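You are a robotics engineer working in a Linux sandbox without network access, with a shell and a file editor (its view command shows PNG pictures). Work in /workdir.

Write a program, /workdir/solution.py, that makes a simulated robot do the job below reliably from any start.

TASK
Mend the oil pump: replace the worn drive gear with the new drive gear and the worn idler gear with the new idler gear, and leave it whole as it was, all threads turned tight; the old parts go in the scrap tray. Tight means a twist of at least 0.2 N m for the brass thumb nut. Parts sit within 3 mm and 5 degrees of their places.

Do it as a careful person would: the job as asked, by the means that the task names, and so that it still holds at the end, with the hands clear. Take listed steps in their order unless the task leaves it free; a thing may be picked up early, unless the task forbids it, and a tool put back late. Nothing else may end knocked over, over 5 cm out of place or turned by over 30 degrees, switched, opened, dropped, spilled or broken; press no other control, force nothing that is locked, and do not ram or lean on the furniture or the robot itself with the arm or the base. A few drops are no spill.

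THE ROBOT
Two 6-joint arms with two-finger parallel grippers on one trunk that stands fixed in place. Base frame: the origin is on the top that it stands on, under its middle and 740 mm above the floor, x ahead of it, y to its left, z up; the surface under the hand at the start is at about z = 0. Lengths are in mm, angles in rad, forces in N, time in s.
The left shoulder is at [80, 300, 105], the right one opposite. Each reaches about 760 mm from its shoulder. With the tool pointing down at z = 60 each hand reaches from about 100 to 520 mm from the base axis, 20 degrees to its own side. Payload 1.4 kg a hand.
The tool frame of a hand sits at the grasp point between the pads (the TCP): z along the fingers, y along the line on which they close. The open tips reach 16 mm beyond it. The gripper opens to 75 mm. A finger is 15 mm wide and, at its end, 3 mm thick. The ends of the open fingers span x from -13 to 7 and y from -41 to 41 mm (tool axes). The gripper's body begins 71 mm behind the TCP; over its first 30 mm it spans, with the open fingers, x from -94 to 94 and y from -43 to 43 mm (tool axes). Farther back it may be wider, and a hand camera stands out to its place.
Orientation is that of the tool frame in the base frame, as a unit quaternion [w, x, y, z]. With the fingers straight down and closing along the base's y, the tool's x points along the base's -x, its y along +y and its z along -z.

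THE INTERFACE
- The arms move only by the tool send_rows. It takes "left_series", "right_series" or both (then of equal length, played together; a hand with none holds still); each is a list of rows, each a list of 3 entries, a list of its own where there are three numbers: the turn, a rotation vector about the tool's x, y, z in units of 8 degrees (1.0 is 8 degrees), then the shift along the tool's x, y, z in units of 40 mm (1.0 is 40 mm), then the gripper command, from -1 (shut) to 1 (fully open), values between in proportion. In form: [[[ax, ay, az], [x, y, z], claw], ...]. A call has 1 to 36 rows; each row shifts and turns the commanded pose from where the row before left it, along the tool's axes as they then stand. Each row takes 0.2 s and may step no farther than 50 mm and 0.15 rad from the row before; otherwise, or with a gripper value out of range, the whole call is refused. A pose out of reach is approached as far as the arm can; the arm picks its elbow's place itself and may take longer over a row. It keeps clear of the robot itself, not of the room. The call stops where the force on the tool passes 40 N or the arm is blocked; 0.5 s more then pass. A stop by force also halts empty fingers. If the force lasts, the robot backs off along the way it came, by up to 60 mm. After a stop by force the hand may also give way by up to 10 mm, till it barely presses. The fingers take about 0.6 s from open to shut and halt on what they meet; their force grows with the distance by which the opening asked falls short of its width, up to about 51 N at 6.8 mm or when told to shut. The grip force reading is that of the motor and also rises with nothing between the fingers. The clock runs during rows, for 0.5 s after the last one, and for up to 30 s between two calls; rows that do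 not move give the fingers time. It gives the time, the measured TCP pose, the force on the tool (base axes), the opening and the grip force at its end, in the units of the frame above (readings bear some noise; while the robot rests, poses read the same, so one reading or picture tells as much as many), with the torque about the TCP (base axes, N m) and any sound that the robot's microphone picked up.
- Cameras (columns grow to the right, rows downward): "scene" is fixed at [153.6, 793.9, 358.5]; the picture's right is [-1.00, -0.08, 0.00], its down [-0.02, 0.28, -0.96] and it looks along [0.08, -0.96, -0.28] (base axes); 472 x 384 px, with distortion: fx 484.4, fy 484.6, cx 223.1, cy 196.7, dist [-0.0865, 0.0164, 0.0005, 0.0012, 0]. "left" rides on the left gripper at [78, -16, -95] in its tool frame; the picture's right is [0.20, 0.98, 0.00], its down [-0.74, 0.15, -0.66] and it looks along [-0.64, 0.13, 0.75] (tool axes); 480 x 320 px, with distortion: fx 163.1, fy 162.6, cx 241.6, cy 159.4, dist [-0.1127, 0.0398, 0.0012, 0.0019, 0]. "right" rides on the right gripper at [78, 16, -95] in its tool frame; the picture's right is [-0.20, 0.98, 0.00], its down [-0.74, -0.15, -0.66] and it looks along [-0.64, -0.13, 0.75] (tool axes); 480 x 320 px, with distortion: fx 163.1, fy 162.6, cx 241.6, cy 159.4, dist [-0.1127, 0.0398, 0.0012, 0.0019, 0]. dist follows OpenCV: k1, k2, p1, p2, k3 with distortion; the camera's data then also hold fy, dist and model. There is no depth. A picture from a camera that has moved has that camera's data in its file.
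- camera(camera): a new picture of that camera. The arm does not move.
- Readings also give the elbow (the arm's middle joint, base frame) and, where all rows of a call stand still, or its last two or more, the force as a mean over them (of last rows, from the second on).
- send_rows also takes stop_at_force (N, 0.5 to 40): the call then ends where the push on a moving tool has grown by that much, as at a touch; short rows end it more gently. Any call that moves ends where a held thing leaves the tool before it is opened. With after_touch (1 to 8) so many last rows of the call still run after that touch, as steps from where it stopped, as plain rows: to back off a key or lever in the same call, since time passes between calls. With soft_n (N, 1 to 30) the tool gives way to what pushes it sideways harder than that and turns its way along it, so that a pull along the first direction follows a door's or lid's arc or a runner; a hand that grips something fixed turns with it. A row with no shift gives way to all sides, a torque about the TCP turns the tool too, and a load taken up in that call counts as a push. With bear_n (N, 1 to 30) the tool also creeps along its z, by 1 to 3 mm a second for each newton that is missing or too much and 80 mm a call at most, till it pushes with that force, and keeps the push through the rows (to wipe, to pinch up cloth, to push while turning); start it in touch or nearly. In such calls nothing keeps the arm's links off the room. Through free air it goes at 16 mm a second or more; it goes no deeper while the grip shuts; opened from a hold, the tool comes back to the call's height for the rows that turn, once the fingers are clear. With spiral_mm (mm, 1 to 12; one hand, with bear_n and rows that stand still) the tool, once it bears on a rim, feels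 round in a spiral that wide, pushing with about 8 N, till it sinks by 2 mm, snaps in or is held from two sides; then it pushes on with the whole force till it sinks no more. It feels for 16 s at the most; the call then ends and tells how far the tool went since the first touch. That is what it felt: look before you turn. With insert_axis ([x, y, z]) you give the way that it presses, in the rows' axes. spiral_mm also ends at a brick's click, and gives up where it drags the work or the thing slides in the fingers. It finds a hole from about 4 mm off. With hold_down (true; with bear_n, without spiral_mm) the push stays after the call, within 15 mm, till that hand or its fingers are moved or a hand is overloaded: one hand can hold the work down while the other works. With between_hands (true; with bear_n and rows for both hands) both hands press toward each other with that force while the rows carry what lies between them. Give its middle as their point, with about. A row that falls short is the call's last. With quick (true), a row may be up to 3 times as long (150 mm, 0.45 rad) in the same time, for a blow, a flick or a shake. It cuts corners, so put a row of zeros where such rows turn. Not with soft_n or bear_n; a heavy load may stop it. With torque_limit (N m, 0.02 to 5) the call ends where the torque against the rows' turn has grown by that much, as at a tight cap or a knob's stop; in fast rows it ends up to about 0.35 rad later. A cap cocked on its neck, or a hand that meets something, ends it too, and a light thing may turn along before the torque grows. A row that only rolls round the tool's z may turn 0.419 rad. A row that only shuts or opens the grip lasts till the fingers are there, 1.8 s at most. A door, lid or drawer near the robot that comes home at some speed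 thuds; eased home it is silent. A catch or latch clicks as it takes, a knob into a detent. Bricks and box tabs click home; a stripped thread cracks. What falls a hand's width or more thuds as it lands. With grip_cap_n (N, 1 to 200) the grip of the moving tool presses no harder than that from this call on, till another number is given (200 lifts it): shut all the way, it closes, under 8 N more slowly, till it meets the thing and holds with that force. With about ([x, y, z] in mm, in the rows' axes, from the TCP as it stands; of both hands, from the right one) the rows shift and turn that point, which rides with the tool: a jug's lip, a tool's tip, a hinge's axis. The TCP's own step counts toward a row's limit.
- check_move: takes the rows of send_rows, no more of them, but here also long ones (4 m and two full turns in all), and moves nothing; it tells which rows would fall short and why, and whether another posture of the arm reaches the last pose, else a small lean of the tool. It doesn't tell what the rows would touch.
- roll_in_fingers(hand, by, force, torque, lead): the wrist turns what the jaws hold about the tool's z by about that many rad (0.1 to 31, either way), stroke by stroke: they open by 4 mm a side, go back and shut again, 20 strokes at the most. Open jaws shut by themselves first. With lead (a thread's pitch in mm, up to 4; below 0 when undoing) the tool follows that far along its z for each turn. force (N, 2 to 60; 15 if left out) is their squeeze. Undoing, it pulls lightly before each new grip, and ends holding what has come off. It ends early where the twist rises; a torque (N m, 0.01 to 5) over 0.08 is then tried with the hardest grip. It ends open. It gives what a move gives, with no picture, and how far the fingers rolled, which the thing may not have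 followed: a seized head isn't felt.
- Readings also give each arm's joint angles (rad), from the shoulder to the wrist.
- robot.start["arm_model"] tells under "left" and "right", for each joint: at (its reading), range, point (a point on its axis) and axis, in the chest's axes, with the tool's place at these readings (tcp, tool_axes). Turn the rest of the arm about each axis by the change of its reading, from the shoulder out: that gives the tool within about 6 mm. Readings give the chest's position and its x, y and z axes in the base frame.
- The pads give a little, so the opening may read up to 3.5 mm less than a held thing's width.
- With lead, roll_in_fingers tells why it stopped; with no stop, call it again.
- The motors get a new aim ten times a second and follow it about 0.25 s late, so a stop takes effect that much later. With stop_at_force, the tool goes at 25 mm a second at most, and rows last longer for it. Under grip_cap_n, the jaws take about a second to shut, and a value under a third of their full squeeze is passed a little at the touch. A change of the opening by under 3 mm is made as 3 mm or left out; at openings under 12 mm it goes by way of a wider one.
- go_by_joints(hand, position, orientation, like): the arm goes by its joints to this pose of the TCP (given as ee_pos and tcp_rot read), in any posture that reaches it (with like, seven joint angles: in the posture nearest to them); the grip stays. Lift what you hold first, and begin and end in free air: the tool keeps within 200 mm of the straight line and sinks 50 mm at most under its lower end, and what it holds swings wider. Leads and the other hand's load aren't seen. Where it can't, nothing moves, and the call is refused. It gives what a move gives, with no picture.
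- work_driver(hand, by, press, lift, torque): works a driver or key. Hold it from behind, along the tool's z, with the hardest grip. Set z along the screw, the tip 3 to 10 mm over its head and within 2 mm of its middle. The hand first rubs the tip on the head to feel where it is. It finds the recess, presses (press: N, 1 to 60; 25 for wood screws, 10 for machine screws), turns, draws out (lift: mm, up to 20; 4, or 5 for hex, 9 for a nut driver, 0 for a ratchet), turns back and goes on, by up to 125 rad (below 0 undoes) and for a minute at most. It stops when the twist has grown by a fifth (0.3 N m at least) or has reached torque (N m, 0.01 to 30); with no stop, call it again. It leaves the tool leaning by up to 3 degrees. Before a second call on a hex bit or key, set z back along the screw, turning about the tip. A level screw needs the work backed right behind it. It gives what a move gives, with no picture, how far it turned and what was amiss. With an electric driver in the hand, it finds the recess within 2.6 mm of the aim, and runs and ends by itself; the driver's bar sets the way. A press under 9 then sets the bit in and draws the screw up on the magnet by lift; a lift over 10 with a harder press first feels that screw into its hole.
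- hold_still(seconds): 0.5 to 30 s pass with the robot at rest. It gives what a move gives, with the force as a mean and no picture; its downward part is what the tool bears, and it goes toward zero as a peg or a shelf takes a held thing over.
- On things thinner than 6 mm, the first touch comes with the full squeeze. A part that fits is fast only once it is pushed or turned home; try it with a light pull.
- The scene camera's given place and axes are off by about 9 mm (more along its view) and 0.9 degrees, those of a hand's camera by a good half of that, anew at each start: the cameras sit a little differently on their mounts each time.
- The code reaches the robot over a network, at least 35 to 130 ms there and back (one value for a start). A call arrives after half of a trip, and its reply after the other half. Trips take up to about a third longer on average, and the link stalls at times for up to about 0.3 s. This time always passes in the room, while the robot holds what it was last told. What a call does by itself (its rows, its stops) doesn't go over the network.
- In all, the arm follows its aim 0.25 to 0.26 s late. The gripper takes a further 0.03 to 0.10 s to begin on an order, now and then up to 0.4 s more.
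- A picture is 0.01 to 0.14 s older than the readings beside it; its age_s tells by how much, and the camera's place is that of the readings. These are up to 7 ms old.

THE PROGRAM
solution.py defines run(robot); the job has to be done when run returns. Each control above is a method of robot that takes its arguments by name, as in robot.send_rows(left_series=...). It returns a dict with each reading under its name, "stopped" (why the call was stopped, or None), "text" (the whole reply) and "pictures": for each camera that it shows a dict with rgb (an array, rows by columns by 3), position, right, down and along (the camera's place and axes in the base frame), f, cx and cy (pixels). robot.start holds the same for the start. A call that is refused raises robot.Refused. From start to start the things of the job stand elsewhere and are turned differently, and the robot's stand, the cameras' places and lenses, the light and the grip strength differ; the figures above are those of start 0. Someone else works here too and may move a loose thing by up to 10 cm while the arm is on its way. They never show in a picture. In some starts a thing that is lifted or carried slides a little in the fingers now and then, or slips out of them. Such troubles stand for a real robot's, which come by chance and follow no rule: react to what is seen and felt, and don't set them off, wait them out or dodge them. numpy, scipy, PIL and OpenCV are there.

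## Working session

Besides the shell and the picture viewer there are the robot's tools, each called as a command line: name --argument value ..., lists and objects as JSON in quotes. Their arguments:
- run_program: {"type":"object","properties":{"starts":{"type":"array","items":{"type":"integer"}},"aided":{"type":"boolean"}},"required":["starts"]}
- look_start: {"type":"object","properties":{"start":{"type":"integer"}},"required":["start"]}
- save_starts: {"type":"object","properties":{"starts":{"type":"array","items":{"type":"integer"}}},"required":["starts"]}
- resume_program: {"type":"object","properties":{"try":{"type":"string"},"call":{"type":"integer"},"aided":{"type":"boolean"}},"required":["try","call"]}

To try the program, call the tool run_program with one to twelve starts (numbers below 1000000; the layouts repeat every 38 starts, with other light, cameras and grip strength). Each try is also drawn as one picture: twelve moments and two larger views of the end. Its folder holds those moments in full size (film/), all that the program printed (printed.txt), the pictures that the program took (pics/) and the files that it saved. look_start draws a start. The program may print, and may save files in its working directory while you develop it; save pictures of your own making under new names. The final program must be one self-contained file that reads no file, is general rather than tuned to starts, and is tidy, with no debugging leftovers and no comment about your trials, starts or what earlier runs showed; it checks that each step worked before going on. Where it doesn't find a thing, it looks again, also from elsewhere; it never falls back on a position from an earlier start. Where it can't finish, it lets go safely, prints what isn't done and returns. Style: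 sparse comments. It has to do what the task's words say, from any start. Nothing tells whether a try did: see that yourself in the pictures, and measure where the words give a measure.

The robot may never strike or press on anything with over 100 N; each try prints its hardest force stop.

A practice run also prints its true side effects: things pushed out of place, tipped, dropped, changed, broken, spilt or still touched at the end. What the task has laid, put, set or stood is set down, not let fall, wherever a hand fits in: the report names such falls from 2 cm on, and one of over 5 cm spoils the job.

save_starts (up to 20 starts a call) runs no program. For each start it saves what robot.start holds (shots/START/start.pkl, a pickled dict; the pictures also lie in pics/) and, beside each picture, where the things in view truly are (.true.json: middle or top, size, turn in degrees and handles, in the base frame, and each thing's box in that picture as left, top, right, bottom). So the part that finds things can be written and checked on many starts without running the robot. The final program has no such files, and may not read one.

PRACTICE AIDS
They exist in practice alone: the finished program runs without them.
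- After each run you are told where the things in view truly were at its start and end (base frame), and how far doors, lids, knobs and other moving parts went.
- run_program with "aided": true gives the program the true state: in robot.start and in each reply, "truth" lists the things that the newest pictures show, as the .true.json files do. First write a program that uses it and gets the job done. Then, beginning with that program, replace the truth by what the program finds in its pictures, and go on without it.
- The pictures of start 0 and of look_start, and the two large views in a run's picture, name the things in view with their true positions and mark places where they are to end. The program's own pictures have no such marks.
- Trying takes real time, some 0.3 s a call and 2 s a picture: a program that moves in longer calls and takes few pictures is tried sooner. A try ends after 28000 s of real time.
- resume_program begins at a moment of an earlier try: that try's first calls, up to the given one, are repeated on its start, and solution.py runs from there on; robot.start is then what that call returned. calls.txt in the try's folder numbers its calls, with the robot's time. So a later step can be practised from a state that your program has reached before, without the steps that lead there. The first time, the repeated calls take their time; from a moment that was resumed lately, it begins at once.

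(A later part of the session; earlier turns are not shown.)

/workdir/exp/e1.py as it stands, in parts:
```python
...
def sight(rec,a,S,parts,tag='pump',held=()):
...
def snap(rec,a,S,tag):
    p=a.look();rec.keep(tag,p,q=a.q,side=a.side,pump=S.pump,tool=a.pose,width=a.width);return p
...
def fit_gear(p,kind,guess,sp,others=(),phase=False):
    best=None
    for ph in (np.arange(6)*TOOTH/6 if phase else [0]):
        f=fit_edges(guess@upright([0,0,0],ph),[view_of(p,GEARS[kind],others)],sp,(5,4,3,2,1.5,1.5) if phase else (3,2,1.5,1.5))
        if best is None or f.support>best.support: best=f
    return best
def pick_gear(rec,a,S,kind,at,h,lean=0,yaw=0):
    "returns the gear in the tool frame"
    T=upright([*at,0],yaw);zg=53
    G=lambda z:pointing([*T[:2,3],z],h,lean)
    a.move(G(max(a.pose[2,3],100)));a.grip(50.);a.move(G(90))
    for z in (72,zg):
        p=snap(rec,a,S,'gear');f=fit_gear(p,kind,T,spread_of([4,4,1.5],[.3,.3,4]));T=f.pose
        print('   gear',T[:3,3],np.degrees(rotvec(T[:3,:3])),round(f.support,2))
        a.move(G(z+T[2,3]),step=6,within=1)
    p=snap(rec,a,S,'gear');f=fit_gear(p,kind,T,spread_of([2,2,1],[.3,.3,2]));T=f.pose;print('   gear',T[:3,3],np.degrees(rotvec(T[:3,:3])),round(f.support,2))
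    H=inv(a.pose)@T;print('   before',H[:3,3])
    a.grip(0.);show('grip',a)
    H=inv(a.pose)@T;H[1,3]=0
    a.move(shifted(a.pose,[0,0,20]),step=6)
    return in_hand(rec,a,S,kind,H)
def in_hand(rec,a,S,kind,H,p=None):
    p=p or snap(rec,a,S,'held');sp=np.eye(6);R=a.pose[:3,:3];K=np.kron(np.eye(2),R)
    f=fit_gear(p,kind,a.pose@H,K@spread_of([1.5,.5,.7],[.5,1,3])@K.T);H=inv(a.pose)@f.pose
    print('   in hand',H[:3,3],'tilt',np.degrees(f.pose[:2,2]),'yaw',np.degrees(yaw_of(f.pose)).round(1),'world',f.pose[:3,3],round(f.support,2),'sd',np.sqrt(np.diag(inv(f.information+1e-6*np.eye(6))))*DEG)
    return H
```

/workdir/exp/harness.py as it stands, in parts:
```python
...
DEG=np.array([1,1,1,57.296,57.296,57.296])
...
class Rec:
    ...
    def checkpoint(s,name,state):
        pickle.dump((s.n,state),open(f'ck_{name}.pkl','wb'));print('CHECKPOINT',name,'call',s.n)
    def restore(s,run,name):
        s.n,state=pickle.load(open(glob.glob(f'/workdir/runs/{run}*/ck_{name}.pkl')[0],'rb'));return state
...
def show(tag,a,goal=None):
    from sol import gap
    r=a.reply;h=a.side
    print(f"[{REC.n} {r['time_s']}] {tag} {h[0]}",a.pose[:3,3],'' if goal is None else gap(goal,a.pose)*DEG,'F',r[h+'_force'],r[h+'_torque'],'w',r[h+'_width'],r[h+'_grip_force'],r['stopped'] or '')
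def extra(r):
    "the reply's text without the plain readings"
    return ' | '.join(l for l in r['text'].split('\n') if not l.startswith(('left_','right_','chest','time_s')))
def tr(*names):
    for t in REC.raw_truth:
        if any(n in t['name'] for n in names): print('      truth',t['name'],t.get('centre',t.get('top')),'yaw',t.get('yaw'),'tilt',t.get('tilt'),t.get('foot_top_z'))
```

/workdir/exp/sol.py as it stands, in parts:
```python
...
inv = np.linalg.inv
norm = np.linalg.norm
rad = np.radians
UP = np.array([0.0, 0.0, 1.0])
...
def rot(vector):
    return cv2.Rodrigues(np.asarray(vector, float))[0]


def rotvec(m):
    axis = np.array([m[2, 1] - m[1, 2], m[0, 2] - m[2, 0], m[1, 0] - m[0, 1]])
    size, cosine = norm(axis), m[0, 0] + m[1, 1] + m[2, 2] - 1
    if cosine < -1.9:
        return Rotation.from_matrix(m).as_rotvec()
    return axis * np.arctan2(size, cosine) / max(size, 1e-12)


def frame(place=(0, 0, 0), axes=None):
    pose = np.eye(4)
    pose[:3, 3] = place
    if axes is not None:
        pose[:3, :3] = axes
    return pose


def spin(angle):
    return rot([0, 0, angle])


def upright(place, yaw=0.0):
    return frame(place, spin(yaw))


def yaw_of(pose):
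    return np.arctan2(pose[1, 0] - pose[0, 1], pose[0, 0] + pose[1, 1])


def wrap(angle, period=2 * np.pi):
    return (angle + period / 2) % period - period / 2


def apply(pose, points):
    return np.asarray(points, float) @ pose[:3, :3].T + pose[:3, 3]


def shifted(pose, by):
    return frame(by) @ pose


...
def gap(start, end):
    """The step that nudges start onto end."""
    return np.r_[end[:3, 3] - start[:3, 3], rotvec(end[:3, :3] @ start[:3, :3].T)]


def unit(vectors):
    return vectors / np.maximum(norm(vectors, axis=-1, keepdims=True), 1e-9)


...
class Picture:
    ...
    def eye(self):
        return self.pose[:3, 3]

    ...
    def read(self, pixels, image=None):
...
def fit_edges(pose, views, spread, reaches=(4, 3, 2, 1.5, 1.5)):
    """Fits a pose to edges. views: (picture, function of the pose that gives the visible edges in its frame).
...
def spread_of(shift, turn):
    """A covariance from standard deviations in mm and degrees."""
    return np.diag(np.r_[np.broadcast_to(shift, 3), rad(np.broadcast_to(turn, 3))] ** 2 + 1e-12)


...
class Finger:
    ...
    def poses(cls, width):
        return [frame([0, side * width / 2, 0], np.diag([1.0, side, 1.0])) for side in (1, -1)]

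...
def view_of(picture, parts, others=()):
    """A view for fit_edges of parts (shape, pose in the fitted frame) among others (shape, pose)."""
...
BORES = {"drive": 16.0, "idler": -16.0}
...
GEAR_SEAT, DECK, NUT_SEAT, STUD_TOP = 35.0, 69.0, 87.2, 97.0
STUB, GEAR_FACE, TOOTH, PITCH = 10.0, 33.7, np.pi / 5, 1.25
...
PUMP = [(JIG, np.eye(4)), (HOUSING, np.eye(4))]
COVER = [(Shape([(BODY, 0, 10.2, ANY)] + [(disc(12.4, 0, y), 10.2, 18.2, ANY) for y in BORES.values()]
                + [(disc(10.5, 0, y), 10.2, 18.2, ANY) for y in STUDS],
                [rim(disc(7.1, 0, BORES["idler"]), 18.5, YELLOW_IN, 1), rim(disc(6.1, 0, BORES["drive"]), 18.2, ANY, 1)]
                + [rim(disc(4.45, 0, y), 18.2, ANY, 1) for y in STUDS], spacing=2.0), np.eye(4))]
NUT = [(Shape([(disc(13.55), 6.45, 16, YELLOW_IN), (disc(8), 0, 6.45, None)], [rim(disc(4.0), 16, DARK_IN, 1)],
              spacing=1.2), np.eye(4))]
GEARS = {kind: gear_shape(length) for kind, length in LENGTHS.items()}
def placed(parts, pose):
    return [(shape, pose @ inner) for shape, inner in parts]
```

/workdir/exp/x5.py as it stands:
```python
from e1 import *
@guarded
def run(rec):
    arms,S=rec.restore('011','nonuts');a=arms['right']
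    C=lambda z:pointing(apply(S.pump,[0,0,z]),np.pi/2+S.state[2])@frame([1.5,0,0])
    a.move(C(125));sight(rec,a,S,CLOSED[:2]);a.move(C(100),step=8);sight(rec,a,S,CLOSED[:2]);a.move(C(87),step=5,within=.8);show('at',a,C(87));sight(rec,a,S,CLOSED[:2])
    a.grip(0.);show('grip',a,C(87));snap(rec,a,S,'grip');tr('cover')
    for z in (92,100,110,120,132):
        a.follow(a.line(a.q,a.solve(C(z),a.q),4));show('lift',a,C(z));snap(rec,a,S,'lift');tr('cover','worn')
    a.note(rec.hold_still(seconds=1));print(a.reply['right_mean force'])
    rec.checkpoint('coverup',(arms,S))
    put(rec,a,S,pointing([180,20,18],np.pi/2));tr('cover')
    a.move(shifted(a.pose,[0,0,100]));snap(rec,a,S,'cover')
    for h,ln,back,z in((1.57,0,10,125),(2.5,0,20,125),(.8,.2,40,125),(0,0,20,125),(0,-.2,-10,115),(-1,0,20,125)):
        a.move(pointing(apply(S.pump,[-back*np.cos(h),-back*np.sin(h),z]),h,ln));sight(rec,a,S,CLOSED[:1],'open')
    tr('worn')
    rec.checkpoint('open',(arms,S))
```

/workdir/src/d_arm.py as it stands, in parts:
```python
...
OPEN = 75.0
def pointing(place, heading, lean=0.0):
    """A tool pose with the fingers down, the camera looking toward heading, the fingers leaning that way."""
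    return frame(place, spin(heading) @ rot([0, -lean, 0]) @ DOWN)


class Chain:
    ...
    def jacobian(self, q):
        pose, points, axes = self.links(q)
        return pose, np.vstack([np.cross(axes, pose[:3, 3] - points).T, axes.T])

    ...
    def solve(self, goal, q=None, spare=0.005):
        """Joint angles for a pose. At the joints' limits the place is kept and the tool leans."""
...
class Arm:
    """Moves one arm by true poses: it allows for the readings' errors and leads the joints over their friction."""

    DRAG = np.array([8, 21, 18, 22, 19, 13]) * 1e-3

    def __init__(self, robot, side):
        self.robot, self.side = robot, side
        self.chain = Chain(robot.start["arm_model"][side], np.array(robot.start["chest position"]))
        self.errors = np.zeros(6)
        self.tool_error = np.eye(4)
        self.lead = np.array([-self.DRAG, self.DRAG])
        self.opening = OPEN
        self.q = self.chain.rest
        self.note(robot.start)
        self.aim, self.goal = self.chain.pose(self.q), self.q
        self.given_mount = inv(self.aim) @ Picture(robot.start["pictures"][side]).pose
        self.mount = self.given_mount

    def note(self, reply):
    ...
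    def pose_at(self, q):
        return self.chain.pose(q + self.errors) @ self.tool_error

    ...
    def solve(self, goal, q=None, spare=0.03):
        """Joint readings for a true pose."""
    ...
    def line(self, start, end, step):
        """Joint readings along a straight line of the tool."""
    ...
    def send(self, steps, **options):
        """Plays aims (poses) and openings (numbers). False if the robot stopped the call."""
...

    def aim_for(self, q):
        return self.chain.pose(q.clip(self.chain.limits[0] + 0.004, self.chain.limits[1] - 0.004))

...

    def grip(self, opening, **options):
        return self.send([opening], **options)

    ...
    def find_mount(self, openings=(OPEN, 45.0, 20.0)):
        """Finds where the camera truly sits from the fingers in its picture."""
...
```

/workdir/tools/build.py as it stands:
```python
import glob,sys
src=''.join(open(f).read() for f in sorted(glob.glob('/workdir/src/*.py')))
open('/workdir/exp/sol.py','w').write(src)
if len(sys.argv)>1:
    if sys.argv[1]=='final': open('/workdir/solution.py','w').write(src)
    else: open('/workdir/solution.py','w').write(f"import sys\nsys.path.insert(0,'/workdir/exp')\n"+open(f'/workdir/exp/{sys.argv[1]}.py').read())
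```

```bash
cd /workdir && python3 - <<'E'
s=open('src/d_arm.py').read()
s=s.replace('''    DRAG = np.array([8, 21, 18, 22, 19, 13]) * 1e-3
''','''    DRAG = np.array([9, 4, 19, 27, 23, 21]) * 1e-3
    DRAG_BY_REACH = np.array([0, 7e-5, 0, 0, 0, 0])
    STIFFNESS = 85e3
''')
s=s.replace('''        self.lead = np.array([-self.DRAG, self.DRAG])
''','''        self.trim, self.load = np.zeros((2, 6)), 0.0
''')
a=s.index('    def aim_for(self, q):');b=s.index('    def grip(self')
s=s[:a]+'''    def aim_for(self, q, way=np.zeros(6)):
        """The aim that brings joints moving that way to rest at q."""
        lever = self.chain.jacobian(q)[1][2]
        lead = way * (self.DRAG + self.DRAG_BY_REACH * np.abs(lever)) + lever * self.load / self.STIFFNESS
        lead += np.select([way < 0, way > 0], self.trim, self.trim.mean(0))
        return self.chain.pose((q + lead).clip(self.chain.limits[0] + 0.004, self.chain.limits[1] - 0.004))

    def follow(self, path, learn=False, ease=True, **options):
        """Plays joint readings and openings, then eases the aim to where no joint creeps."""
        begin, at, way, steps = self.q, self.q, np.zeros(6), []
        for q in path:
            if np.isscalar(q):
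                steps.append(q)
                continue
            moving = np.abs(q - at) > 0.0012
            way, at, self.goal = np.where(moving, np.sign(q - at), way), np.where(moving, q, at), q
            steps.append(self.aim_for(at, way))
        if ease:
            steps += [steps[-1], self.aim_for(self.goal)]
        done = self.send(steps, **options)
        if done and learn:
            far = np.abs(self.q - begin) > 0.02
            self.trim += 0.15 * (self.goal - self.q).clip(-0.006, 0.006) * np.array([way < 0, way > 0]) * far
        return done

    def through(self, poses, step, start=None):
        """Joint readings along straight lines through true poses."""
        path = [self.q if start is None else start]
        for pose in poses:
            near = norm(gap(self.pose_at(path[-1]), pose)[3:]) < 0.8
            path += self.line(path[-1], self.solve(pose, path[-1] if near else None), step)
        return path[1:]

    def move(self, goal, step=40.0, **options):
        return self.follow(self.through([goal], step), learn=True, **options)

    def press(self, poses, step=2.0, **options):
        """Moves through poses that may lie beyond what the tool touches."""
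        return self.follow(self.through(poses, step), ease=False, **options)

    def settle(self, goal, within, point=(0, 0, 0), rise=6.0):
        """Comes down to a pose until a point of the tool is close. Returns the shift that the goal needed."""
        shift = np.zeros(3)
        for attempt in range(5):
            if attempt:
                shift -= 0.7 * miss.clip(-4, 4)
                self.move(shifted(goal, shift + rise * UP), 8)
            self.move(shifted(goal, shift), 5)
            miss = apply(self.pose, point) - apply(goal, point)
            if norm(miss * [1, 1, 0.5]) < within:
                break
        return shift

    def relax(self):
        """Sets the aim anew to where the arm is."""
        self.aim = self.aim_for(self.q)
        x, y, z, w = Rotation.from_matrix(self.aim[:3, :3]).as_quat()
        self.note(self.robot.go_by_joints(hand=self.side, position=self.aim[:3, 3].tolist(), orientation=[w, x, y, z]))

'''+s[b:]
open('src/d_arm.py','w').write(s)
s=open('exp/e1.py').read()
s=s[:s.index('def pick_gear')]+'''def pick_gear(rec,a,S,kind,at,h,lean=0,yaw=0):
    "returns the gear in the tool frame"
    T=upright([*at,0],yaw);zg=53
    G=lambda z:pointing([*T[:2,3],z],h,lean)
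    a.move(G(max(a.pose[2,3],100)));a.grip(50.);a.move(G(95));a.relax()
    for z in (78,zg):
        p=snap(rec,a,S,'gear');f=fit_gear(p,kind,T,spread_of([4,4,1.5],[.3,.3,4]),phase=z>70);T=f.pose
        print('   gear',T[:3,3],np.degrees(rotvec(T[:3,:3])),round(f.support,2))
        a.settle(G(z+T[2,3]),1.2)
    p=snap(rec,a,S,'gear');f=fit_gear(p,kind,T,spread_of([2,2,1],[.3,.3,2]));T=f.pose;print('   gear',T[:3,3],np.degrees(rotvec(T[:3,:3])),round(f.support,2))
    H=inv(a.pose)@T;print('   before',H[:3,3])
    a.grip(0.);show('grip',a);assert a.width>8
    H=inv(a.pose)@T;H[1,3]=0;a.load=1.7
    a.move(shifted(a.pose,[0,0,20]),step=6)
    return in_hand(rec,a,S,kind,H)
'''+s[s.index('def in_hand'):]+'''
def insert(rec,a,S,kind,H,h,parts):
    y=BORES[kind];u=np.array([0,np.sign(y),0.]);phase=TOOTH/2 if kind=='drive' else 0
    def at(z,f=0,tilt=0,d=np.zeros(3)):
        g=yaw_of(pointing([0,0,0],h)@H);g+=wrap(phase+S.state[2]-g,TOOTH)
        face=frame(apply(S.pump,np.array([0,y,DECK+z])+f*u)+d,rot(np.cross(UP,u)*rad(tilt))@spin(g))
        return face@frame([0,0,-STUB])@inv(H)
    def err():
        g=inv(S.pump)@a.pose@H;return np.r_[apply(g,[0,0,STUB])-[0,y,DECK],np.degrees(g[:2,2]),np.degrees(wrap(yaw_of(g)-phase,TOOTH))]
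    def look():
        p=sight(rec,a,S,parts,'hover',placed(GEARS[kind],H));return in_hand(rec,a,S,kind,H,p)
    a.move(at(55));H=look();a.move(at(25),10);a.relax();H=look()
    for i in range(5):
        a.move(at(14,-4,6),6);H=look()
        d=a.settle(at(6,-4,6),1.2,apply(H,[0,0,STUB]));e0=err()
        a.press([at(-2.5,-4,6,d)]);e1=err()
        a.press([at(-3.5,4,6,d)],1.5);e2=err()
        a.press([at(-10,1.5,0,d)],1.5);e3=err()
        print('TRY',d,e0,e1[:3],e2,e3,a.force)
        if e3[2]<-4: break
        a.relax()
    a.press([at(-30,0,0,d)],3);print('seat',err(),a.force)
    a.relax();a.load=0;H=look();print(err());tr('new '+kind)
    a.grip(28.);a.move(shifted(a.pose,[0,0,25]),6);tr('new '+kind)
    return a.pose
def patch(arms):
    for a in arms.values():
        if not hasattr(a,'trim'): a.trim,a.load=np.zeros((2,6)),0.
'''
open('exp/e1.py','w').write(s)
E
cat > exp/x12.py <<'E'
from e1 import *
@guarded
def run(rec):
    arms,S=rec.restore('013','empty');patch(arms);a,l=arms['right'],arms['left'];a.relax();l.relax()
    print('mount',l.find_mount());l.grip(OPEN)
    pump=S.pump[:3,3];d=pump-l.chain.foot;h=np.arctan2(d[1],d[0])
    l.move(pointing([230,100,170],h,.2))
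    for dh,back,ln in ((0,90,.2),(.9,60,0),(-.7,60,0),(0,30,.2)):
        G=pointing(pump+[0,0,150]-back*unit(d),h+dh,ln);l.move(G);show('view',l,G);sight(rec,l,S,PUMP)
    l.move(pointing([250,268,150],0))
    H=pick_gear(rec,l,S,'drive',[261,268],0,.2,rad(-5));tr('new drive')
    l.move(shifted(l.pose,[0,0,110]))
    rec.checkpoint('drive',(arms,S,H))
    insert(rec,l,S,'drive',H,h,PUMP)
    l.move(shifted(l.pose,[0,10,40]));l.move(pointing([200,300,170],0))
    parts=PUMP+placed(GEARS['drive'],upright([0,16,35],TOOTH/2))
    H=pick_gear(rec,a,S,'idler',[194,-235],.3,0,rad(-59))
    a.move(shifted(a.pose,[0,0,100]))
    rec.checkpoint('idler',(arms,S,H))
    insert(rec,a,S,'idler',H,.2,parts)
    a.move(shifted(a.pose,[0,0,40]));sight(rec,a,S,parts);tr('new')
    rec.checkpoint('gears',(arms,S))
E
python3 tools/build.py x12
```

```text
(no output)
```

resume_program --try "013_start0" --call 323 --aided true

```text
start 0: the program ran to its end; ended at 608 s after 101 calls; force stops 0; side effects: none; picture: runs/023_start0/film.png
truly, at the start (base frame, mm): new drive gear middle [261.0, 268.0, 34.0], turned -5.0 degrees; new idler gear middle [192.0, -234.0, 25.0], turned -59.0 degrees; pump cover middle [270.0, -100.0, 79.0], turned -90.0 degrees; brass thumb nut middle [270.0, -38.0, 95.0], turned -90.0 degrees; brass thumb nut middle [270.0, -162.0, 95.0], turned -90.0 degrees; worn drive gear middle [270.0, -84.0, 69.0], turned -90.0 degrees; scrap tray middle [203.0, -424.0, 15.0], turned -101.0 degrees; leaflet middle [521.0, -12.0, 133.0], turned -102.0 degrees
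truly, at the end (base frame, mm): new drive gear middle [270.0, -84.0, 69.0], turned -54.0 degrees; new idler gear middle [270.0, -116.0, 60.0], turned -72.0 degrees; pump cover middle [180.0, 20.0, 9.0], turned -90.0 degrees; brass thumb nut middle [331.0, -320.0, 8.0], turned -91.0 degrees; brass thumb nut middle [326.0, -261.0, 8.0], turned -48.0 degrees; worn drive gear middle [233.0, -421.0, 38.0], turned -136.0 degrees; worn idler gear middle [174.0, -421.0, 29.0], turned -117.0 degrees; scrap tray top [203.0, -424.0, 4.0], turned -101.0 degrees; leaflet middle [521.0, -12.0, 133.0], turned -102.0 degrees; scrap tray middle [203.0, -424.0, 15.0], turned -101.0 degrees
5  0.08] exp [0.68 0.6  0.62 0.14 0.14 0.14] 0.94 472
   in hand [ 9.38  0.09 52.82] tilt [0.42 0.19] yaw -17.8 world [272.54 -84.75  34.7 ] 0.54 sd [1.14 0.97 1.25 1.18 1.34 0.87]
[  0.71  -0.17 -24.3    0.42   0.2    0.35]
      truth new drive gear [271.0, -84.0, 69.0] yaw -54.0 tilt 1 [35.0, 104.0]
      truth new drive gear [270.0, -84.0, 69.0] yaw -54.0 tilt 0 [35.0, 103.0]
   gear [ 195.11 -235.74   -1.04] [  0.01  -0.03 -23.45] 0.76
   gear [ 195.37 -235.51   -2.16] [  0.04  -0.04 -23.08] 0.79
   gear [ 195.06 -235.29   -2.06] [  0.05  -0.04 -22.99] 0.76
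   before [-0.28  0.04 52.66]
[397 577.1] grip r [ 195.4  -235.35   50.92]  F [-0.5, 1.1, -0.1] [-0.01, 0.05, 0.01] w 10.9 51.2 
   in hand [-0.3  -0.02 52.82] tilt [-0.15 -0.26] yaw -22.8 world [ 196.31 -234.73   16.03] 0.82 sd [0.55 0.37 0.93 0.75 0.96 0.56]
CHECKPOINT idler call 400
   sight hover [ 0.06 -1.47  0.2  -0.27  0.18 -0.09] exp [1.25 1.16 0.72 0.18 0.2  0.2 ] 0.88 868
   in hand [-0.15  0.   52.67] tilt [-0.82 -1.19] yaw -35.6 world [ 273.17 -112.73  111.12] 0.83 sd [0.52 0.35 0.92 0.74 0.9  0.59]
   sight hover [ 0.24  0.8  -0.14 -0.06  0.01  0.03] exp [0.71 0.65 0.5  0.12 0.14 0.14] 0.87 812
   in hand [ 0.05  0.09 52.46] tilt [-0.1   0.15] yaw -36.5 world [ 272.24 -117.78   85.19] 0.82 sd [0.52 0.37 0.94 0.75 0.91 0.56]
   sight hover [ 0.6  -0.   -0.34 -0.07  0.08 -0.24] exp [0.8  0.72 0.53 0.13 0.15 0.15] 0.89 732
   in hand [ 0.15 -0.03 52.36] tilt [-0.05 -5.46] yaw -35.7 world [ 272.91 -112.27   71.77] 0.79 sd [0.59 0.38 0.9  0.77 1.03 0.57]
TRY [-0.76  0.01  0.38] [-1.    4.11  5.45  0.11 -5.84 -0.16] [-0.67  4.42 -2.12] [ 0.79 -0.74 -4.4  -0.33 -6.5   0.46] [-0.67 -1.07 -9.85 -0.14  0.06 -0.4 ] [-2.  -1.9 -2.1]
seat [ -0.77   1.33 -25.75   0.16  -0.27   0.34] [ 1.3 -0.2  7.1]
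   sight hover [-1.67  0.47 -0.08  0.01  0.11  0.24] exp [0.71 0.64 0.5  0.13 0.14 0.14] 0.89 741
   in hand [ 0.03 -0.09 52.28] tilt [-0.13 -0.25] yaw -36.7 world [ 272.89 -116.58   33.66] 0.53 sd [1.41 0.87 1.38 1.46 2.   0.72]
[  1.02  -0.08 -25.34  -0.13  -0.25  -0.5 ]
      truth new idler gear [270.0, -116.0, 60.0] yaw -72.0 tilt 0 [35.0, 84.0]
      truth new idler gear [270.0, -116.0, 60.0] yaw -72.0 tilt 0 [35.0, 84.0]
   sight pump [ 0.28 -0.39 -0.01 -0.1   0.07  0.07] exp [1.   0.92 0.59 0.15 0.17 0.17] 0.88 909
      truth new drive gear [270.0, -84.0, 69.0] yaw -54.0 tilt 0 [35.0, 103.0]
      truth new idler gear [270.0, -116.0, 60.0] yaw -72.0 tilt 0 [35.0, 84.0]
CHECKPOINT gears call 424
```

```bash
cd /workdir; cat runs/023_start0/printed.txt | cut -c1-230 | head -42
```

```text
mount 0.9774537659170067
[334 496.9] view l [228.56 -18.96 147.18] [-0.77  1.65 -2.82  0.41  0.31 -0.18] F [-0.8, 1.2, -1.2] [-0.02, 0.01, -0.02] w 74.9 0.0 
   sight pump [-8.01  2.34  0.01 -0.48  2.91  0.56] exp [14.24 13.97 14.17  2.36  1.76  2.18] 0.9 532
[336 499.6] view l [243.18 -46.97 148.  ] [-0.18  0.16 -2.   -4.16 -1.98  0.08] F [-0.1, 0.0, 0.3] [-0.02, 0.01, -0.01] w 74.9 0.1 
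   sight pump [-1.71  0.05 -0.91  0.1   0.77 -0.06] exp [2.06 2.01 1.48 0.47 0.47 0.31] 0.89 553
[338 503.3] view l [243.31 -47.25 147.04] [-0.05 -0.12 -2.96 -4.55 -2.62  0.42] F [0.3, -0.9, -0.3] [0.01, -0.01, 0.09] w 74.9 0.1 
   sight pump [ 0.42 -0.36  0.61 -0.05 -0.1  -0.12] exp [1.98 1.91 1.38 0.4  0.42 0.28] 0.86 592
[340 505.6] view l [258.   -74.43 148.77] [ 0.62 -0.79 -1.23  0.14  0.09 -0.54] F [0.9, -2.5, 1.1] [0.05, 0.03, -0.01] w 74.9 0.1 
   sight pump [-0.55 -0.91  0.05 -0.14  0.16  0.14] exp [1.44 1.36 1.12 0.25 0.22 0.23] 0.87 578
   gear [265.19 269.8   -0.54] [-0.   -0.05 30.75] 0.85
   gear [265.6  269.71  -1.39] [ 0.01 -0.11 30.91] 0.84
   gear [265.71 270.27  -1.82] [ 0.   -0.12 31.23] 0.79
   before [ 9.76  0.55 52.2 ]
[356 524.2] grip l [264.93 269.83  51.66]  F [0.7, -0.7, -0.3] [-0.03, 0.02, 0.0] w 11.1 50.9 
   in hand [ 9.24  0.2  52.91] tilt [-0.14 -0.25] yaw 30.8 world [264.8  269.8   16.96] 0.83 sd [0.59 0.27 0.81 0.52 1.02 0.58]
      truth new drive gear [260.0, 268.0, 53.0] yaw -5.0 tilt 0 [19.0, 87.0]
CHECKPOINT drive call 359
   sight hover [ 1.77  0.06  0.33 -0.09 -0.16  0.27] exp [1.07 1.03 0.83 0.19 0.18 0.18] 0.9 491
   in hand [ 9.19  0.25 53.01] tilt [-2.41  4.8 ] yaw -18.2 world [273.7  -92.95 114.36] 0.81 sd [0.5  0.5  0.79 0.89 0.9  0.64]
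   sight hover [-0.92  0.19 -0.2  -0.   -0.16  0.03] exp [0.65 0.58 0.58 0.15 0.14 0.14] 0.93 480
   in hand [ 9.36  0.04 52.9 ] tilt [ 0.08 -0.58] yaw -18.9 world [272.21 -82.87  80.99] 0.82 sd [0.47 0.46 0.82 0.86 0.88 0.61]
   sight hover [ 0.18 -0.44  0.51 -0.2  -0.01  0.13] exp [1.21 1.1  0.96 0.2  0.17 0.19] 0.91 470
   in hand [ 9.34  0.08 52.97] tilt [0.12 5.26] yaw -18.1 world [271.12 -88.52  70.18] 0.78 sd [0.49 0.55 0.82 0.88 0.89 0.6 ]
TRY [ 0.94 -0.6   2.8 ] [-1.14 -3.81  6.14  0.29  5.48 -0.36] [ 0.68 -4.97  0.11] [ 0.69  0.62 -1.34 -0.05  6.37 -0.36] [-1.5   0.72 -8.98  0.15 -0.07  0.27] [-2.6  3.3 -4. ]
seat [  0.78   0.75 -24.16   0.43   0.07   0.02] [ 0.7 -2.9  1.3]
   sight hover [ 0.04  0.87 -0.14 -0.16 -0.05  0.08] exp [0.68 0.6  0.62 0.14 0.14 0.14] 0.94 472
   in hand [ 9.38  0.09 52.82] tilt [0.42 0.19] yaw -17.8 world [272.54 -84.75  34.7 ] 0.54 sd [1.14 0.97 1.25 1.18 1.34 0.87]
[  0.71  -0.17 -24.3    0.42   0.2    0.35]
      truth new drive gear [271.0, -84.0, 69.0] yaw -54.0 tilt 1 [35.0, 104.0]
      truth new drive gear [270.0, -84.0, 69.0] yaw -54.0 tilt 0 [35.0, 103.0]
   gear [ 195.11 -235.74   -1.04] [  0.01  -0.03 -23.45] 0.76
   gear [ 195.37 -235.51   -2.16] [  0.04  -0.04 -23.08] 0.79
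   gear [ 195.06 -235.29   -2.06] [  0.05  -0.04 -22.99] 0.76
   before [-0.28  0.04 52.66]
[397 577.1] grip r [ 195.4  -235.35   50.92]  F [-0.5, 1.1, -0.1] [-0.01, 0.05, 0.01] w 10.9 51.2 
   in hand [-0.3  -0.02 52.82] tilt [-0.15 -0.26] yaw -22.8 world [ 196.31 -234.73   16.03] 0.82 sd [0.55 0.37 0.93 0.75 0.96 0.56]
CHECKPOINT idler call 400
   sight hover [ 0.06 -1.47  0.2  -0.27  0.18 -0.09] exp [1.25 1.16 0.72 0.18 0.2  0.2 ] 0.88 868
   in hand [-0.15  0.   52.67] tilt [-0.82 -1.19] yaw -35.6 world [ 273.17 -112.73  111.12] 0.83 sd [0.52 0.35 0.92 0.74 0.9  0.59]
   sight hover [ 0.24  0.8  -0.14 -0.06  0.01  0.03] exp [0.71 0.65 0.5  0.12 0.14 0.14] 0.87 812
   in hand [ 0.05  0.09 52.46] tilt [-0.1   0.15] yaw -36.5 world [ 272.24 -117.78   85.19] 0.82 sd [0.52 0.37 0.94 0.75 0.91 0.56]
   sight hover [ 0.6  -0.   -0.34 -0.07  0.08 -0.24] exp [0.8  0.72 0.53 0.13 0.15 0.15] 0.89 732
```

```bash
cd /workdir && grep -n "cover" -i exp/x6.py exp/x5.py | head -20; cat > exp/x13.py <<'E'
from e1 import *
def held_fit(rec,a,parts,H,p,sp,others=()):
    K=np.kron(np.eye(2),a.pose[:3,:3])
    f=fit_edges(a.pose@H,[view_of(p,parts,others)],K@sp@K.T,(4,3,2,1.5,1.5));H=inv(a.pose)@f.pose
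    print('   in hand',H[:3,3],'tilt',np.degrees(f.pose[:2,2]),'yaw',np.degrees(yaw_of(f.pose)).round(1),'world',f.pose[:3,3],round(f.support,2),'sd',np.sqrt(np.diag(inv(f.information+1e-6*np.eye(6))))*DEG)
    return H
@guarded
def run(rec):
    arms,S=rec.restore('023','gears');a=arms['right']
    parts=PUMP+placed(GEARS['drive'],upright([0,16,35],TOOTH/2))+placed(GEARS['idler'],upright([0,-16,35],0))
    T=upright([182,20,0]);h=np.pi/2
    a.grip(OPEN);a.move(pointing([182,-30,150],h))
    for z in (110,70,45):
        a.move(T@pointing([0,0,z],h),15);p=snap(rec,a,S,'cover');f=fit_edges(T,[view_of(p,COVER)],spread_of([4,4,2],[.3,.3,2]),(8,6,4,3,2,1.5,1.5));T=f.pose;print('cover',T[:3,3],np.degrees(rotvec(T[:3,:3])),f.support)
    a.relax();a.settle(T@pointing([0,0,18.5],h),1.2);p=snap(rec,a,S,'cover');f=fit_edges(T,[view_of(p,COVER)],spread_of([2,2,2],[.3,.3,1]));T=f.pose;print('cover',T[:3,3],np.degrees(rotvec(T[:3,:3])),f.support)
    H=inv(a.pose)@T;print(H[:3,3]);a.grip(0.);show('grip',a);assert a.width>50;H[1,3]=0;a.load=2.
    a.move(shifted(a.pose,[0,0,25]),6);sp=spread_of([1.5,.7,1],[.7,1.5,1])
    H=held_fit(rec,a,COVER,H,snap(rec,a,S,'held'),sp);tr('cover')
    a.move(shifted(a.pose,[0,0,100]))
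    def at(z,d=np.zeros(3),yaw=0): return shifted(S.pump@upright([0,0,z],yaw)@inv(H),d)
    def err():
        g=inv(S.pump)@a.pose@H;return np.r_[g[:3,3],np.degrees(g[:2,2]),np.degrees(yaw_of(g))]
    def look():
        p=sight(rec,a,S,parts,'hover',placed(COVER,H));return held_fit(rec,a,COVER,H,p,sp)
    a.move(at(125));H=look();a.relax();a.move(at(113),8);H=look();tr('cover')
    rec.checkpoint('cover',(arms,S,H))
    for off in ((0,0),(1.2,0),(0,1.2),(-1.2,0),(0,-1.2),(0,0)):
        off=np.r_[off,0]
        d=off+a.settle(at(106,off),.7,H[:3,3]);e0=err()
        a.press([at(90,d)],2);e1=err();print('TRY',off,e0,e1,a.force)
        if e1[2]<94.5:
            a.press([at(63,d)],3);print('   seat',err(),a.force)
        a.relax();H=look();print(err());tr('cover')
        if off.any() or e1[2]>94.5 or not hasattr(a,'once'): a.once=1;a.move(shifted(a.pose,[0,0,113-err()[2]]),4)
    a.load=0;a.grip(OPEN);a.move(shifted(a.pose,[0,0,50]),8);tr('cover');sight(rec,a,S,PUMP+placed(COVER,frame([0,0,DECK])))
    rec.checkpoint('covered',(arms,S))
E
python3 tools/build.py x13
```

```text
exp/x5.py:7:    a.grip(0.);show('grip',a,C(87));snap(rec,a,S,'grip');tr('cover')
exp/x5.py:9:        a.follow(a.line(a.q,a.solve(C(z),a.q),4));show('lift',a,C(z));snap(rec,a,S,'lift');tr('cover','worn')
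exp/x5.py:11:    rec.checkpoint('coverup',(arms,S))
exp/x5.py:12:    put(rec,a,S,pointing([180,20,18],np.pi/2));tr('cover')
exp/x5.py:13:    a.move(shifted(a.pose,[0,0,100]));snap(rec,a,S,'cover')
```

resume_program --try "023_start0" --call 424 --aided true

```text
start 0: the program ran to its end; ended at 736 s after 90 calls; force stops 0; side effects: none; picture: runs/024_start0/film.png
truly, at the start (base frame, mm): new drive gear middle [261.0, 268.0, 34.0], turned -5.0 degrees; new idler gear middle [192.0, -234.0, 25.0], turned -59.0 degrees; pump cover middle [270.0, -100.0, 79.0], turned -90.0 degrees; brass thumb nut middle [270.0, -38.0, 95.0], turned -90.0 degrees; brass thumb nut middle [270.0, -162.0, 95.0], turned -90.0 degrees; worn drive gear middle [270.0, -84.0, 69.0], turned -90.0 degrees; scrap tray middle [203.0, -424.0, 15.0], turned -101.0 degrees; leaflet middle [521.0, -12.0, 133.0], turned -102.0 degrees
truly, at the end (base frame, mm): new drive gear middle [270.0, -84.0, 69.0], turned -54.0 degrees; pump cover middle [269.0, -100.0, 79.0], turned -90.0 degrees; worn drive gear middle [233.0, -421.0, 38.0], turned -136.0 degrees; worn idler gear middle [174.0, -421.0, 29.0], turned -117.0 degrees; leaflet middle [521.0, -12.0, 133.0], turned -102.0 degrees; scrap tray middle [203.0, -424.0, 15.0], turned -101.0 degrees
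17.32] tilt [-0.18 -0.5 ] yaw -0.2 world [ 272.16 -100.72   69.14] 0.79 sd [0.13 0.11 0.2  0.24 0.55 0.11]
[ 0.32 -0.02 69.14 -0.18 -0.5  -0.12]
      truth pump cover [270.0, -100.0, 79.0] yaw -90.0 tilt 0 [69.0, 88.0]
TRY [0.  1.2 0. ] [  0.29   1.79 106.8   -0.06  -0.12   0.07] [ 0.95  1.61 91.43 -0.33 -0.16  0.01] [ 0.1 -0.8 -0.3]
   seat [-0.43  2.31 69.1   0.08 -0.1   0.04] [ 0.3 -1.1  4.9]
   sight hover [-0.47  0.8   0.25  0.04 -0.22  0.03] exp [0.33 0.36 0.32 0.11 0.09 0.11] 0.82 252
   in hand [-1.23 -0.05 17.33] tilt [ 0.14 -0.17] yaw -0.1 world [ 271.74 -100.01   69.56] 0.76 sd [0.12 0.11 0.19 0.24 0.54 0.11]
[-0.08  0.75 69.56  0.14 -0.16 -0.01]
      truth pump cover [270.0, -99.0, 79.0] yaw -90.0 tilt 0 [69.0, 88.0]
TRY [-1.2  0.   0. ] [ -0.6    0.07 105.66   0.07  -0.14   0.25] [ 0.91  1.25 91.82 -0.84 -0.26 -0.31] [ 1.4  1.  -1.3]
   seat [ 1.09  0.73 68.72 -0.35 -0.5   0.01] [1.3 1.5 8.9]
   sight hover [ 0.38 -0.49 -0.06  0.03 -0.25 -0.11] exp [0.32 0.34 0.3  0.1  0.08 0.1 ] 0.84 254
   in hand [-1.29 -0.08 17.39] tilt [-0.54 -0.48] yaw 0.1 world [ 272.2  -100.43   69.21] 0.77 sd [0.13 0.11 0.19 0.24 0.55 0.11]
[ 0.39  0.37 69.21 -0.54 -0.48  0.16]
      truth pump cover [270.0, -100.0, 79.0] yaw -90.0 tilt 0 [69.0, 88.0]
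TRY [ 0.  -1.2  0. ] [  0.41  -0.95 106.1   -0.06  -0.17  -0.26] [ 1.78  0.18 89.18 -0.25 -0.16  0.69] [-0.7 -0.3 -0.4]
   seat [ 0.83  0.83 68.94  0.14 -0.51 -0.46] [1.  1.6 9.4]
   sight hover [ 0.03  0.26  0.08 -0.03 -0.24 -0.05] exp [0.34 0.36 0.31 0.1  0.08 0.1 ] 0.82 255
   in hand [-1.28 -0.04 17.36] tilt [ 0.2  -0.31] yaw -0.3 world [ 271.83 -100.31   69.4 ] 0.77 sd [0.12 0.11 0.2  0.24 0.52 0.11]
[ 0.03  0.51 69.4   0.2  -0.31 -0.23]
      truth pump cover [269.0, -100.0, 79.0] yaw -90.0 tilt 0 [69.0, 88.0]
TRY [0 0 0] [  0.1   -0.26 104.28   0.05  -0.02  -0.07] [ 2.15  0.16 90.82 -0.33 -0.2   0.36] [ 0.2  1.6 -0.2]
   seat [ 0.5   1.17 68.6  -0.06 -0.35 -0.28] [-0.1  1.   9.3]
   sight hover [-0.08  0.15 -0.04  0.18 -0.12 -0.08] exp [0.27 0.29 0.28 0.09 0.08 0.1 ] 0.85 256
   in hand [-1.33 -0.02 17.34] tilt [-0.05 -0.39] yaw -0.1 world [ 271.64 -100.33   69.26] 0.79 sd [0.12 0.11 0.2  0.24 0.52 0.1 ]
[-0.15  0.53 69.26 -0.05 -0.39 -0.  ]
      truth pump cover [269.0, -100.0, 79.0] yaw -90.0 tilt 0 [69.0, 88.0]
      truth pump cover [269.0, -100.0, 79.0] yaw -90.0 tilt 0 [69.0, 88.0]
   sight pump [-0.03 -0.09  0.89 -0.07 -0.27 -0.01] exp [0.84 0.9  0.55 0.16 0.14 0.16] 0.85 904
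CHECKPOINT covered call 514
```

```bash
cd /workdir && cat runs/024_start0/printed.txt | cut -c1-200 | head -34
```

```text
cover [180.6   21.37   1.77] [ 0.12  0.   -0.06] 0.7716950837980237
cover [179.58  21.74   1.86] [ 0.29 -0.02  0.02] 0.7366440086666436
cover [179.61  21.53   2.04] [ 0.56 -0.02 -0.09] 0.7961089838230819
cover [179.23  21.29   2.13] [ 0.81 -0.02 -0.02] 0.8400131537726051
[-1.16 -0.18 17.33]
[436 623.7] grip r [180.03  20.34  19.7 ]  F [0.0, 1.3, -0.2] [-0.04, -0.05, -0.01] w 53.5 51.1 
   in hand [-1.23 -0.08 17.39] tilt [-0.04 -1.12] yaw -0.1 world [180.48  22.12  25.64] 0.85 sd [0.13 0.12 0.19 0.22 0.52 0.1 ]
      truth pump cover [180.0, 21.0, 33.0] yaw -90.0 tilt 0 [23.0, 42.0]
   sight hover [-0.85  0.82  0.99  0.16  0.07  0.15] exp [1.13 1.19 0.71 0.19 0.19 0.21] 0.89 237
   in hand [-1.26 -0.08 17.43] tilt [-0.26  0.23] yaw -0.8 world [ 275.78 -104.64  122.38] 0.85 sd [0.14 0.11 0.18 0.22 0.53 0.1 ]
   sight hover [ 0.79 -0.04  0.41  0.04 -0.35 -0.03] exp [0.49 0.51 0.57 0.12 0.11 0.15] 0.92 214
   in hand [-1.2  -0.1  17.35] tilt [ 0.53 -0.3 ] yaw -0.4 world [270.29 -99.16 112.38] 0.86 sd [0.13 0.1  0.18 0.22 0.51 0.1 ]
      truth pump cover [268.0, -99.0, 122.0] yaw -90.0 tilt 1 [113.0, 132.0]
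CHECKPOINT cover call 444
TRY [0 0 0] [ -0.31  -0.18 105.85  -0.01  -0.16  -0.19] [ 0.45  1.53 90.95 -0.37 -0.26  0.  ] [ 0.2  0.6 -1.5]
   seat [ 0.02  1.   67.67 -0.   -0.59  0.14] [-1.7  0.6  7.8]
   sight hover [-0.29 -0.28 -0.44  0.04 -0.22 -0.19] exp [0.76 0.8  0.6  0.16 0.15 0.17] 0.84 249
   in hand [-1.09 -0.05 17.21] tilt [-0.11 -0.47] yaw 0.1 world [ 272.08 -100.27   69.18] 0.76 sd [0.13 0.11 0.2  0.24 0.56 0.11]
[ 0.19  0.36 69.18 -0.11 -0.47  0.19]
      truth pump cover [270.0, -100.0, 79.0] yaw -90.0 tilt 0 [69.0, 88.0]
TRY [1.2 0.  0. ] [  1.43  -0.06 106.42   0.05  -0.08  -0.27] [ 2.06 -0.01 90.99 -0.12 -0.23  0.37] [-0.4  1.6  0.3]
   seat [ 0.83  0.29 68.5  -0.15 -0.46 -0.3 ] [-0.7  0.2  8.6]
   sight hover [-0.09  0.47 -0.33  0.09 -0.27 -0.05] exp [0.28 0.29 0.34 0.1  0.09 0.12] 0.83 250
   in hand [-1.21 -0.08 17.32] tilt [-0.18 -0.5 ] yaw -0.2 world [ 272.16 -100.72   69.14] 0.79 sd [0.13 0.11 0.2  0.24 0.55 0.11]
[ 0.32 -0.02 69.14 -0.18 -0.5  -0.12]
      truth pump cover [270.0, -100.0, 79.0] yaw -90.0 tilt 0 [69.0, 88.0]
TRY [0.  1.2 0. ] [  0.29   1.79 106.8   -0.06  -0.12   0.07] [ 0.95  1.61 91.43 -0.33 -0.16  0.01] [ 0.1 -0.8 -0.3]
   seat [-0.43  2.31 69.1   0.08 -0.1   0.04] [ 0.3 -1.1  4.9]
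   sight hover [-0.47  0.8   0.25  0.04 -0.22  0.03] exp [0.33 0.36 0.32 0.11 0.09 0.11] 0.82 252
   in hand [-1.23 -0.05 17.33] tilt [ 0.14 -0.17] yaw -0.1 world [ 271.74 -100.01   69.56] 0.76 sd [0.12 0.11 0.19 0.24 0.54 0.11]
[-0.08  0.75 69.56  0.14 -0.16 -0.01]
      truth pump cover [270.0, -99.0, 79.0] yaw -90.0 tilt 0 [69.0, 88.0]
TRY [-1.2  0.   0. ] [ -0.6    0.07 105.66   0.07  -0.14   0.25] [ 0.91  1.25 91.82 -0.84 -0.26 -0.31] [ 1.4  1.  -1.3]
   seat [ 1.09  0.73 68.72 -0.35 -0.5   0.01] [1.3 1.5 8.9]
```

```bash
cd /workdir && cat >> exp/e1.py <<'E'
def held_fit(rec,a,parts,H,p,sp,others=()):
    K=np.kron(np.eye(2),a.pose[:3,:3])
    f=fit_edges(a.pose@H,[view_of(p,parts,others)],K@sp@K.T,(4,3,2,1.5,1.5));H=inv(a.pose)@f.pose
    print('   in hand',H[:3,3],'tilt',np.degrees(f.pose[:2,2]),'world',f.pose[:3,3],round(f.support,2),f.count,'sd',np.sqrt(np.diag(inv(f.information+1e-6*np.eye(6))))[:5]*DEG[:5])
    return H
E
cat > exp/x14.py <<'E'
from e1 import *
@guarded
def run(rec):
    arms,S=rec.restore('024','covered');a=arms['right']
    parts=PUMP+placed(COVER,frame([0,0,DECK]))
    T=upright([327,-261,0]);h=.15
    a.grip(55.);a.move(pointing([327,-261,140],h))
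    for z in (70,40):
        a.move(pointing(T[:3,3]+[0,0,z],h),15);p=snap(rec,a,S,'nut');f=fit_edges(T,[view_of(p,NUT)],spread_of([4,4,2],[.3,.3,0]),(8,6,4,3,2,1.5,1.5));T=f.pose;print('nut',T[:3,3],f.support)
    a.relax();a.settle(pointing(T[:3,3]+[0,0,20],h)@frame([1.5,0,0]),1.2);p=snap(rec,a,S,'nut');f=fit_edges(T,[view_of(p,NUT)],spread_of([2,2,1],[.3,.3,0]));T=f.pose;print('nut',T[:3,3],f.support)
    H=inv(a.pose)@T;print(H[:3,3]);a.grip(0.);show('grip',a);assert a.width>20;H[1,3]=0;a.load=.6
    a.move(shifted(a.pose,[0,0,25]),6);sp=spread_of([1.5,.5,1],[.3,1.5,0])
    H=held_fit(rec,a,NUT,H,snap(rec,a,S,'held'),sp);tr('nut')
    a.move(shifted(a.pose,[0,0,100]))
    y=-62;lo,hi=-1.2,2.2
    def at(z,h,d=np.zeros(3)):
        g=pointing([0,0,0],h)@H
        return upright(apply(S.pump,[0,y,z])+d,yaw_of(g))@inv(H)
    def err():
        g=inv(S.pump)@a.pose@H;return np.r_[g[:3,3]-[0,y,0],np.degrees(g[:2,2])]
    def look():
        p=sight(rec,a,S,parts,'hover',placed(NUT,H));return held_fit(rec,a,NUT,H,p,sp)
    def turn(h0,h1,z0,z1,rate,d=np.zeros(3)):
        n=int(np.ceil(abs(h1-h0)/rate));q=a.q;P=[]
        for s in np.linspace(0,1,n+1)[1:]:
            q=a.solve(at(z0+s*(z1-z0),h0+s*(h1-h0),d),q);P.append(q)
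        return P
    a.move(at(118,hi));H=look();a.relax();a.move(at(107,hi),8);H=look();tr('nut')
    rec.checkpoint('nut',(arms,S,H))
    d=a.settle(at(100,hi),.7,H[:3,3]);print(d,err())
    a.press([at(91,hi,d)]);print('press',err(),a.force);H=look();print(err());tr('nut')
    a.follow(turn(hi,lo,92,91.5,.14),ease=False);print('turned',err(),a.force,extra(a.reply));tr('nut')
    z0=err()[2];a.press([at(z0+6,lo)]);print('pull',err(),a.force);assert err()[2]-z0<3
    a.relax();H=look();print(err());print([t for t in rec.raw_truth if 'nut' in t['name']][0])
    z=err()[2];a.load=0
    rec.checkpoint('started',(arms,S,H))
    for i in range(14):
        dz=(hi-lo)/2/np.pi*1.25
        a.follow([45.]+turn(lo,hi,z,z,.4)+turn(hi,hi+.01,z,z,1)+[0.],quick=True,ease=False)
        ok=a.follow(turn(hi,lo,z,z-dz,.3 if z>89 else .1),quick=z>89,torque_limit=.15);z-=dz
        print(i,round(z,1),err(),a.reply['time_s'],a.reply['right_torque'],a.width,extra(a.reply)[58:])
        if not ok: break
    H=look();print(err());print([t for t in rec.raw_truth if 'nut' in t['name']][0])
    rec.checkpoint('seated',(arms,S,H))
E
python3 tools/build.py x14
```

```text
(no output)
```

resume_program --try "024_start0" --call 514 --aided true

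```text
start 0: the program ran to its end; ended at 778 s after 30 calls; force stops 0; side effects: none; picture: runs/025_start0/film.png
truly, at the start (base frame, mm): new drive gear middle [261.0, 268.0, 34.0], turned -5.0 degrees; new idler gear middle [192.0, -234.0, 25.0], turned -59.0 degrees; pump cover middle [270.0, -100.0, 79.0], turned -90.0 degrees; brass thumb nut middle [270.0, -38.0, 95.0], turned -90.0 degrees; brass thumb nut middle [270.0, -162.0, 95.0], turned -90.0 degrees; worn drive gear middle [270.0, -84.0, 69.0], turned -90.0 degrees; scrap tray middle [203.0, -424.0, 15.0], turned -101.0 degrees; leaflet middle [521.0, -12.0, 133.0], turned -102.0 degrees
truly, at the end (base frame, mm): new drive gear middle [270.0, -84.0, 69.0], turned -54.0 degrees; pump cover middle [269.0, -100.0, 79.0], turned -90.0 degrees; brass thumb nut middle [270.0, -162.0, 102.0], turned 166.0 degrees; worn drive gear middle [233.0, -421.0, 38.0], turned -136.0 degrees; worn idler gear middle [174.0, -421.0, 29.0], turned -117.0 degrees; scrap tray middle [203.0, -424.0, 15.0], turned -101.0 degrees; leaflet middle [521.0, -12.0, 133.0], turned -102.0 degrees; exhaust valve box middle [10.0, -500.0, 14.0], turned -96.0 degrees
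world [ 326.72 -263.03   22.67] 0.97 87 sd [1.2  0.65 1.17 2.97 2.82]
      truth brass thumb nut [331.0, -320.0, 8.0] yaw -91.0 tilt 0 [0.0, 16.0]
      truth brass thumb nut [326.0, -262.0, 33.0] yaw -48.0 tilt 0 [25.0, 41.0]
   sight hover [ 0.58 -0.18 -0.01 -0.26 -0.32 -0.02] exp [1.15 1.12 0.8  0.18 0.19 0.2 ] 0.72 533
   in hand [-1.74 -0.03 19.95] tilt [-0.18  0.36] world [ 270.68 -164.04  116.37] 0.78 87 sd [0.9  1.56 1.48 4.37 3.67]
   sight hover [ 0.28 -0.2  -0.31 -0.33 -0.18  0.  ] exp [0.49 0.5  0.51 0.11 0.11 0.13] 0.73 520
   in hand [-1.8  -0.07 20.05] tilt [0.29 0.21] world [ 269.89 -163.49  106.53] 0.9 87 sd [0.82 1.24 1.26 3.12 3.29]
      truth brass thumb nut [268.0, -162.0, 116.0] yaw 70.0 tilt 0 [108.0, 124.0]
CHECKPOINT nut call 532
[0. 0. 0.] [ -0.59   0.12 100.11   0.15  -0.05]
press [ 1.48  0.11 93.66 -0.3   0.07] [0.9 1.6 7.1]
   sight hover [ 0.94 -0.76 -0.37 -0.36 -0.31 -0.04] exp [0.55 0.56 0.5  0.12 0.12 0.13] 0.68 498
   in hand [-1.77 -0.05 20.05] tilt [-0.38  0.35] world [ 272.05 -162.99   93.2 ] 0.9 87 sd [0.78 1.22 1.28 2.71 2.84]
[ 0.54 -0.02 93.2  -0.38  0.35]
      truth brass thumb nut [270.0, -162.0, 103.0] yaw 70.0 tilt 0 [95.0, 111.0]
turned [-1.9  -0.48 92.52  0.05 -0.3 ] [1.8 1.8 0.5] right joints allow a turn about the tool's z of: [0.349, -4.014]
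      truth brass thumb nut [270.0, -162.0, 102.0] yaw -126.0 tilt 0 [94.0, 110.0]
pull [-2.22 -0.34 92.54  0.59  0.42] [-3.2 -0.7 -6.5]
   sight hover [-1.36 -1.   -1.66 -0.56 -0.02  0.15] exp [1.32 1.02 0.84 0.18 0.22 0.21] 0.82 515
   in hand [-1.78 -0.06 20.03] tilt [ 0.1  -0.16] world [ 272.18 -162.86   93.72] 0.85 87 sd [0.64 1.3  1.28 2.57 2.8 ]
[ 0.39 -0.23 93.72  0.1  -0.16]
{'name': 'brass thumb nut', 'centre': [331.0, -320.0, 8.0], 'size': [27.0, 27.0, 16.0], 'yaw': -91.0, 'tilt': 0, 'foot_top_z': [0.0, 16.0]}
CHECKPOINT started call 539
0 93.0 [ -5.94 -10.44  91.63 -13.17 -32.57] 777.1 [0.12, -0.06, -0.02] 0.0 .0] | stopped in row 2 (right hand): the torque grew by the amount asked; the commanded pose is now the measured one
   sight hover [-0.85 -0.48  0.04  0.18  0.06  0.13] exp [1.21 1.09 1.23 0.16 0.26 0.21] 0.56 706
   in hand [-1.88  0.04 20.02] tilt [-13.14 -32.13] world [ 264.71 -173.54   89.68] 0.14 55 sd [ 26.35  27.81  18.47 118.09  72.64]
[ -6.83 -10.71  89.68 -13.08 -32.15]
{'name': 'brass thumb nut', 'centre': [270.0, -162.0, 102.0], 'size': [27.0, 27.0, 16.0], 'yaw': 166.0, 'tilt': 0, 'foot_top_z': [94.0, 110.0]}
CHECKPOINT seated call 544
```

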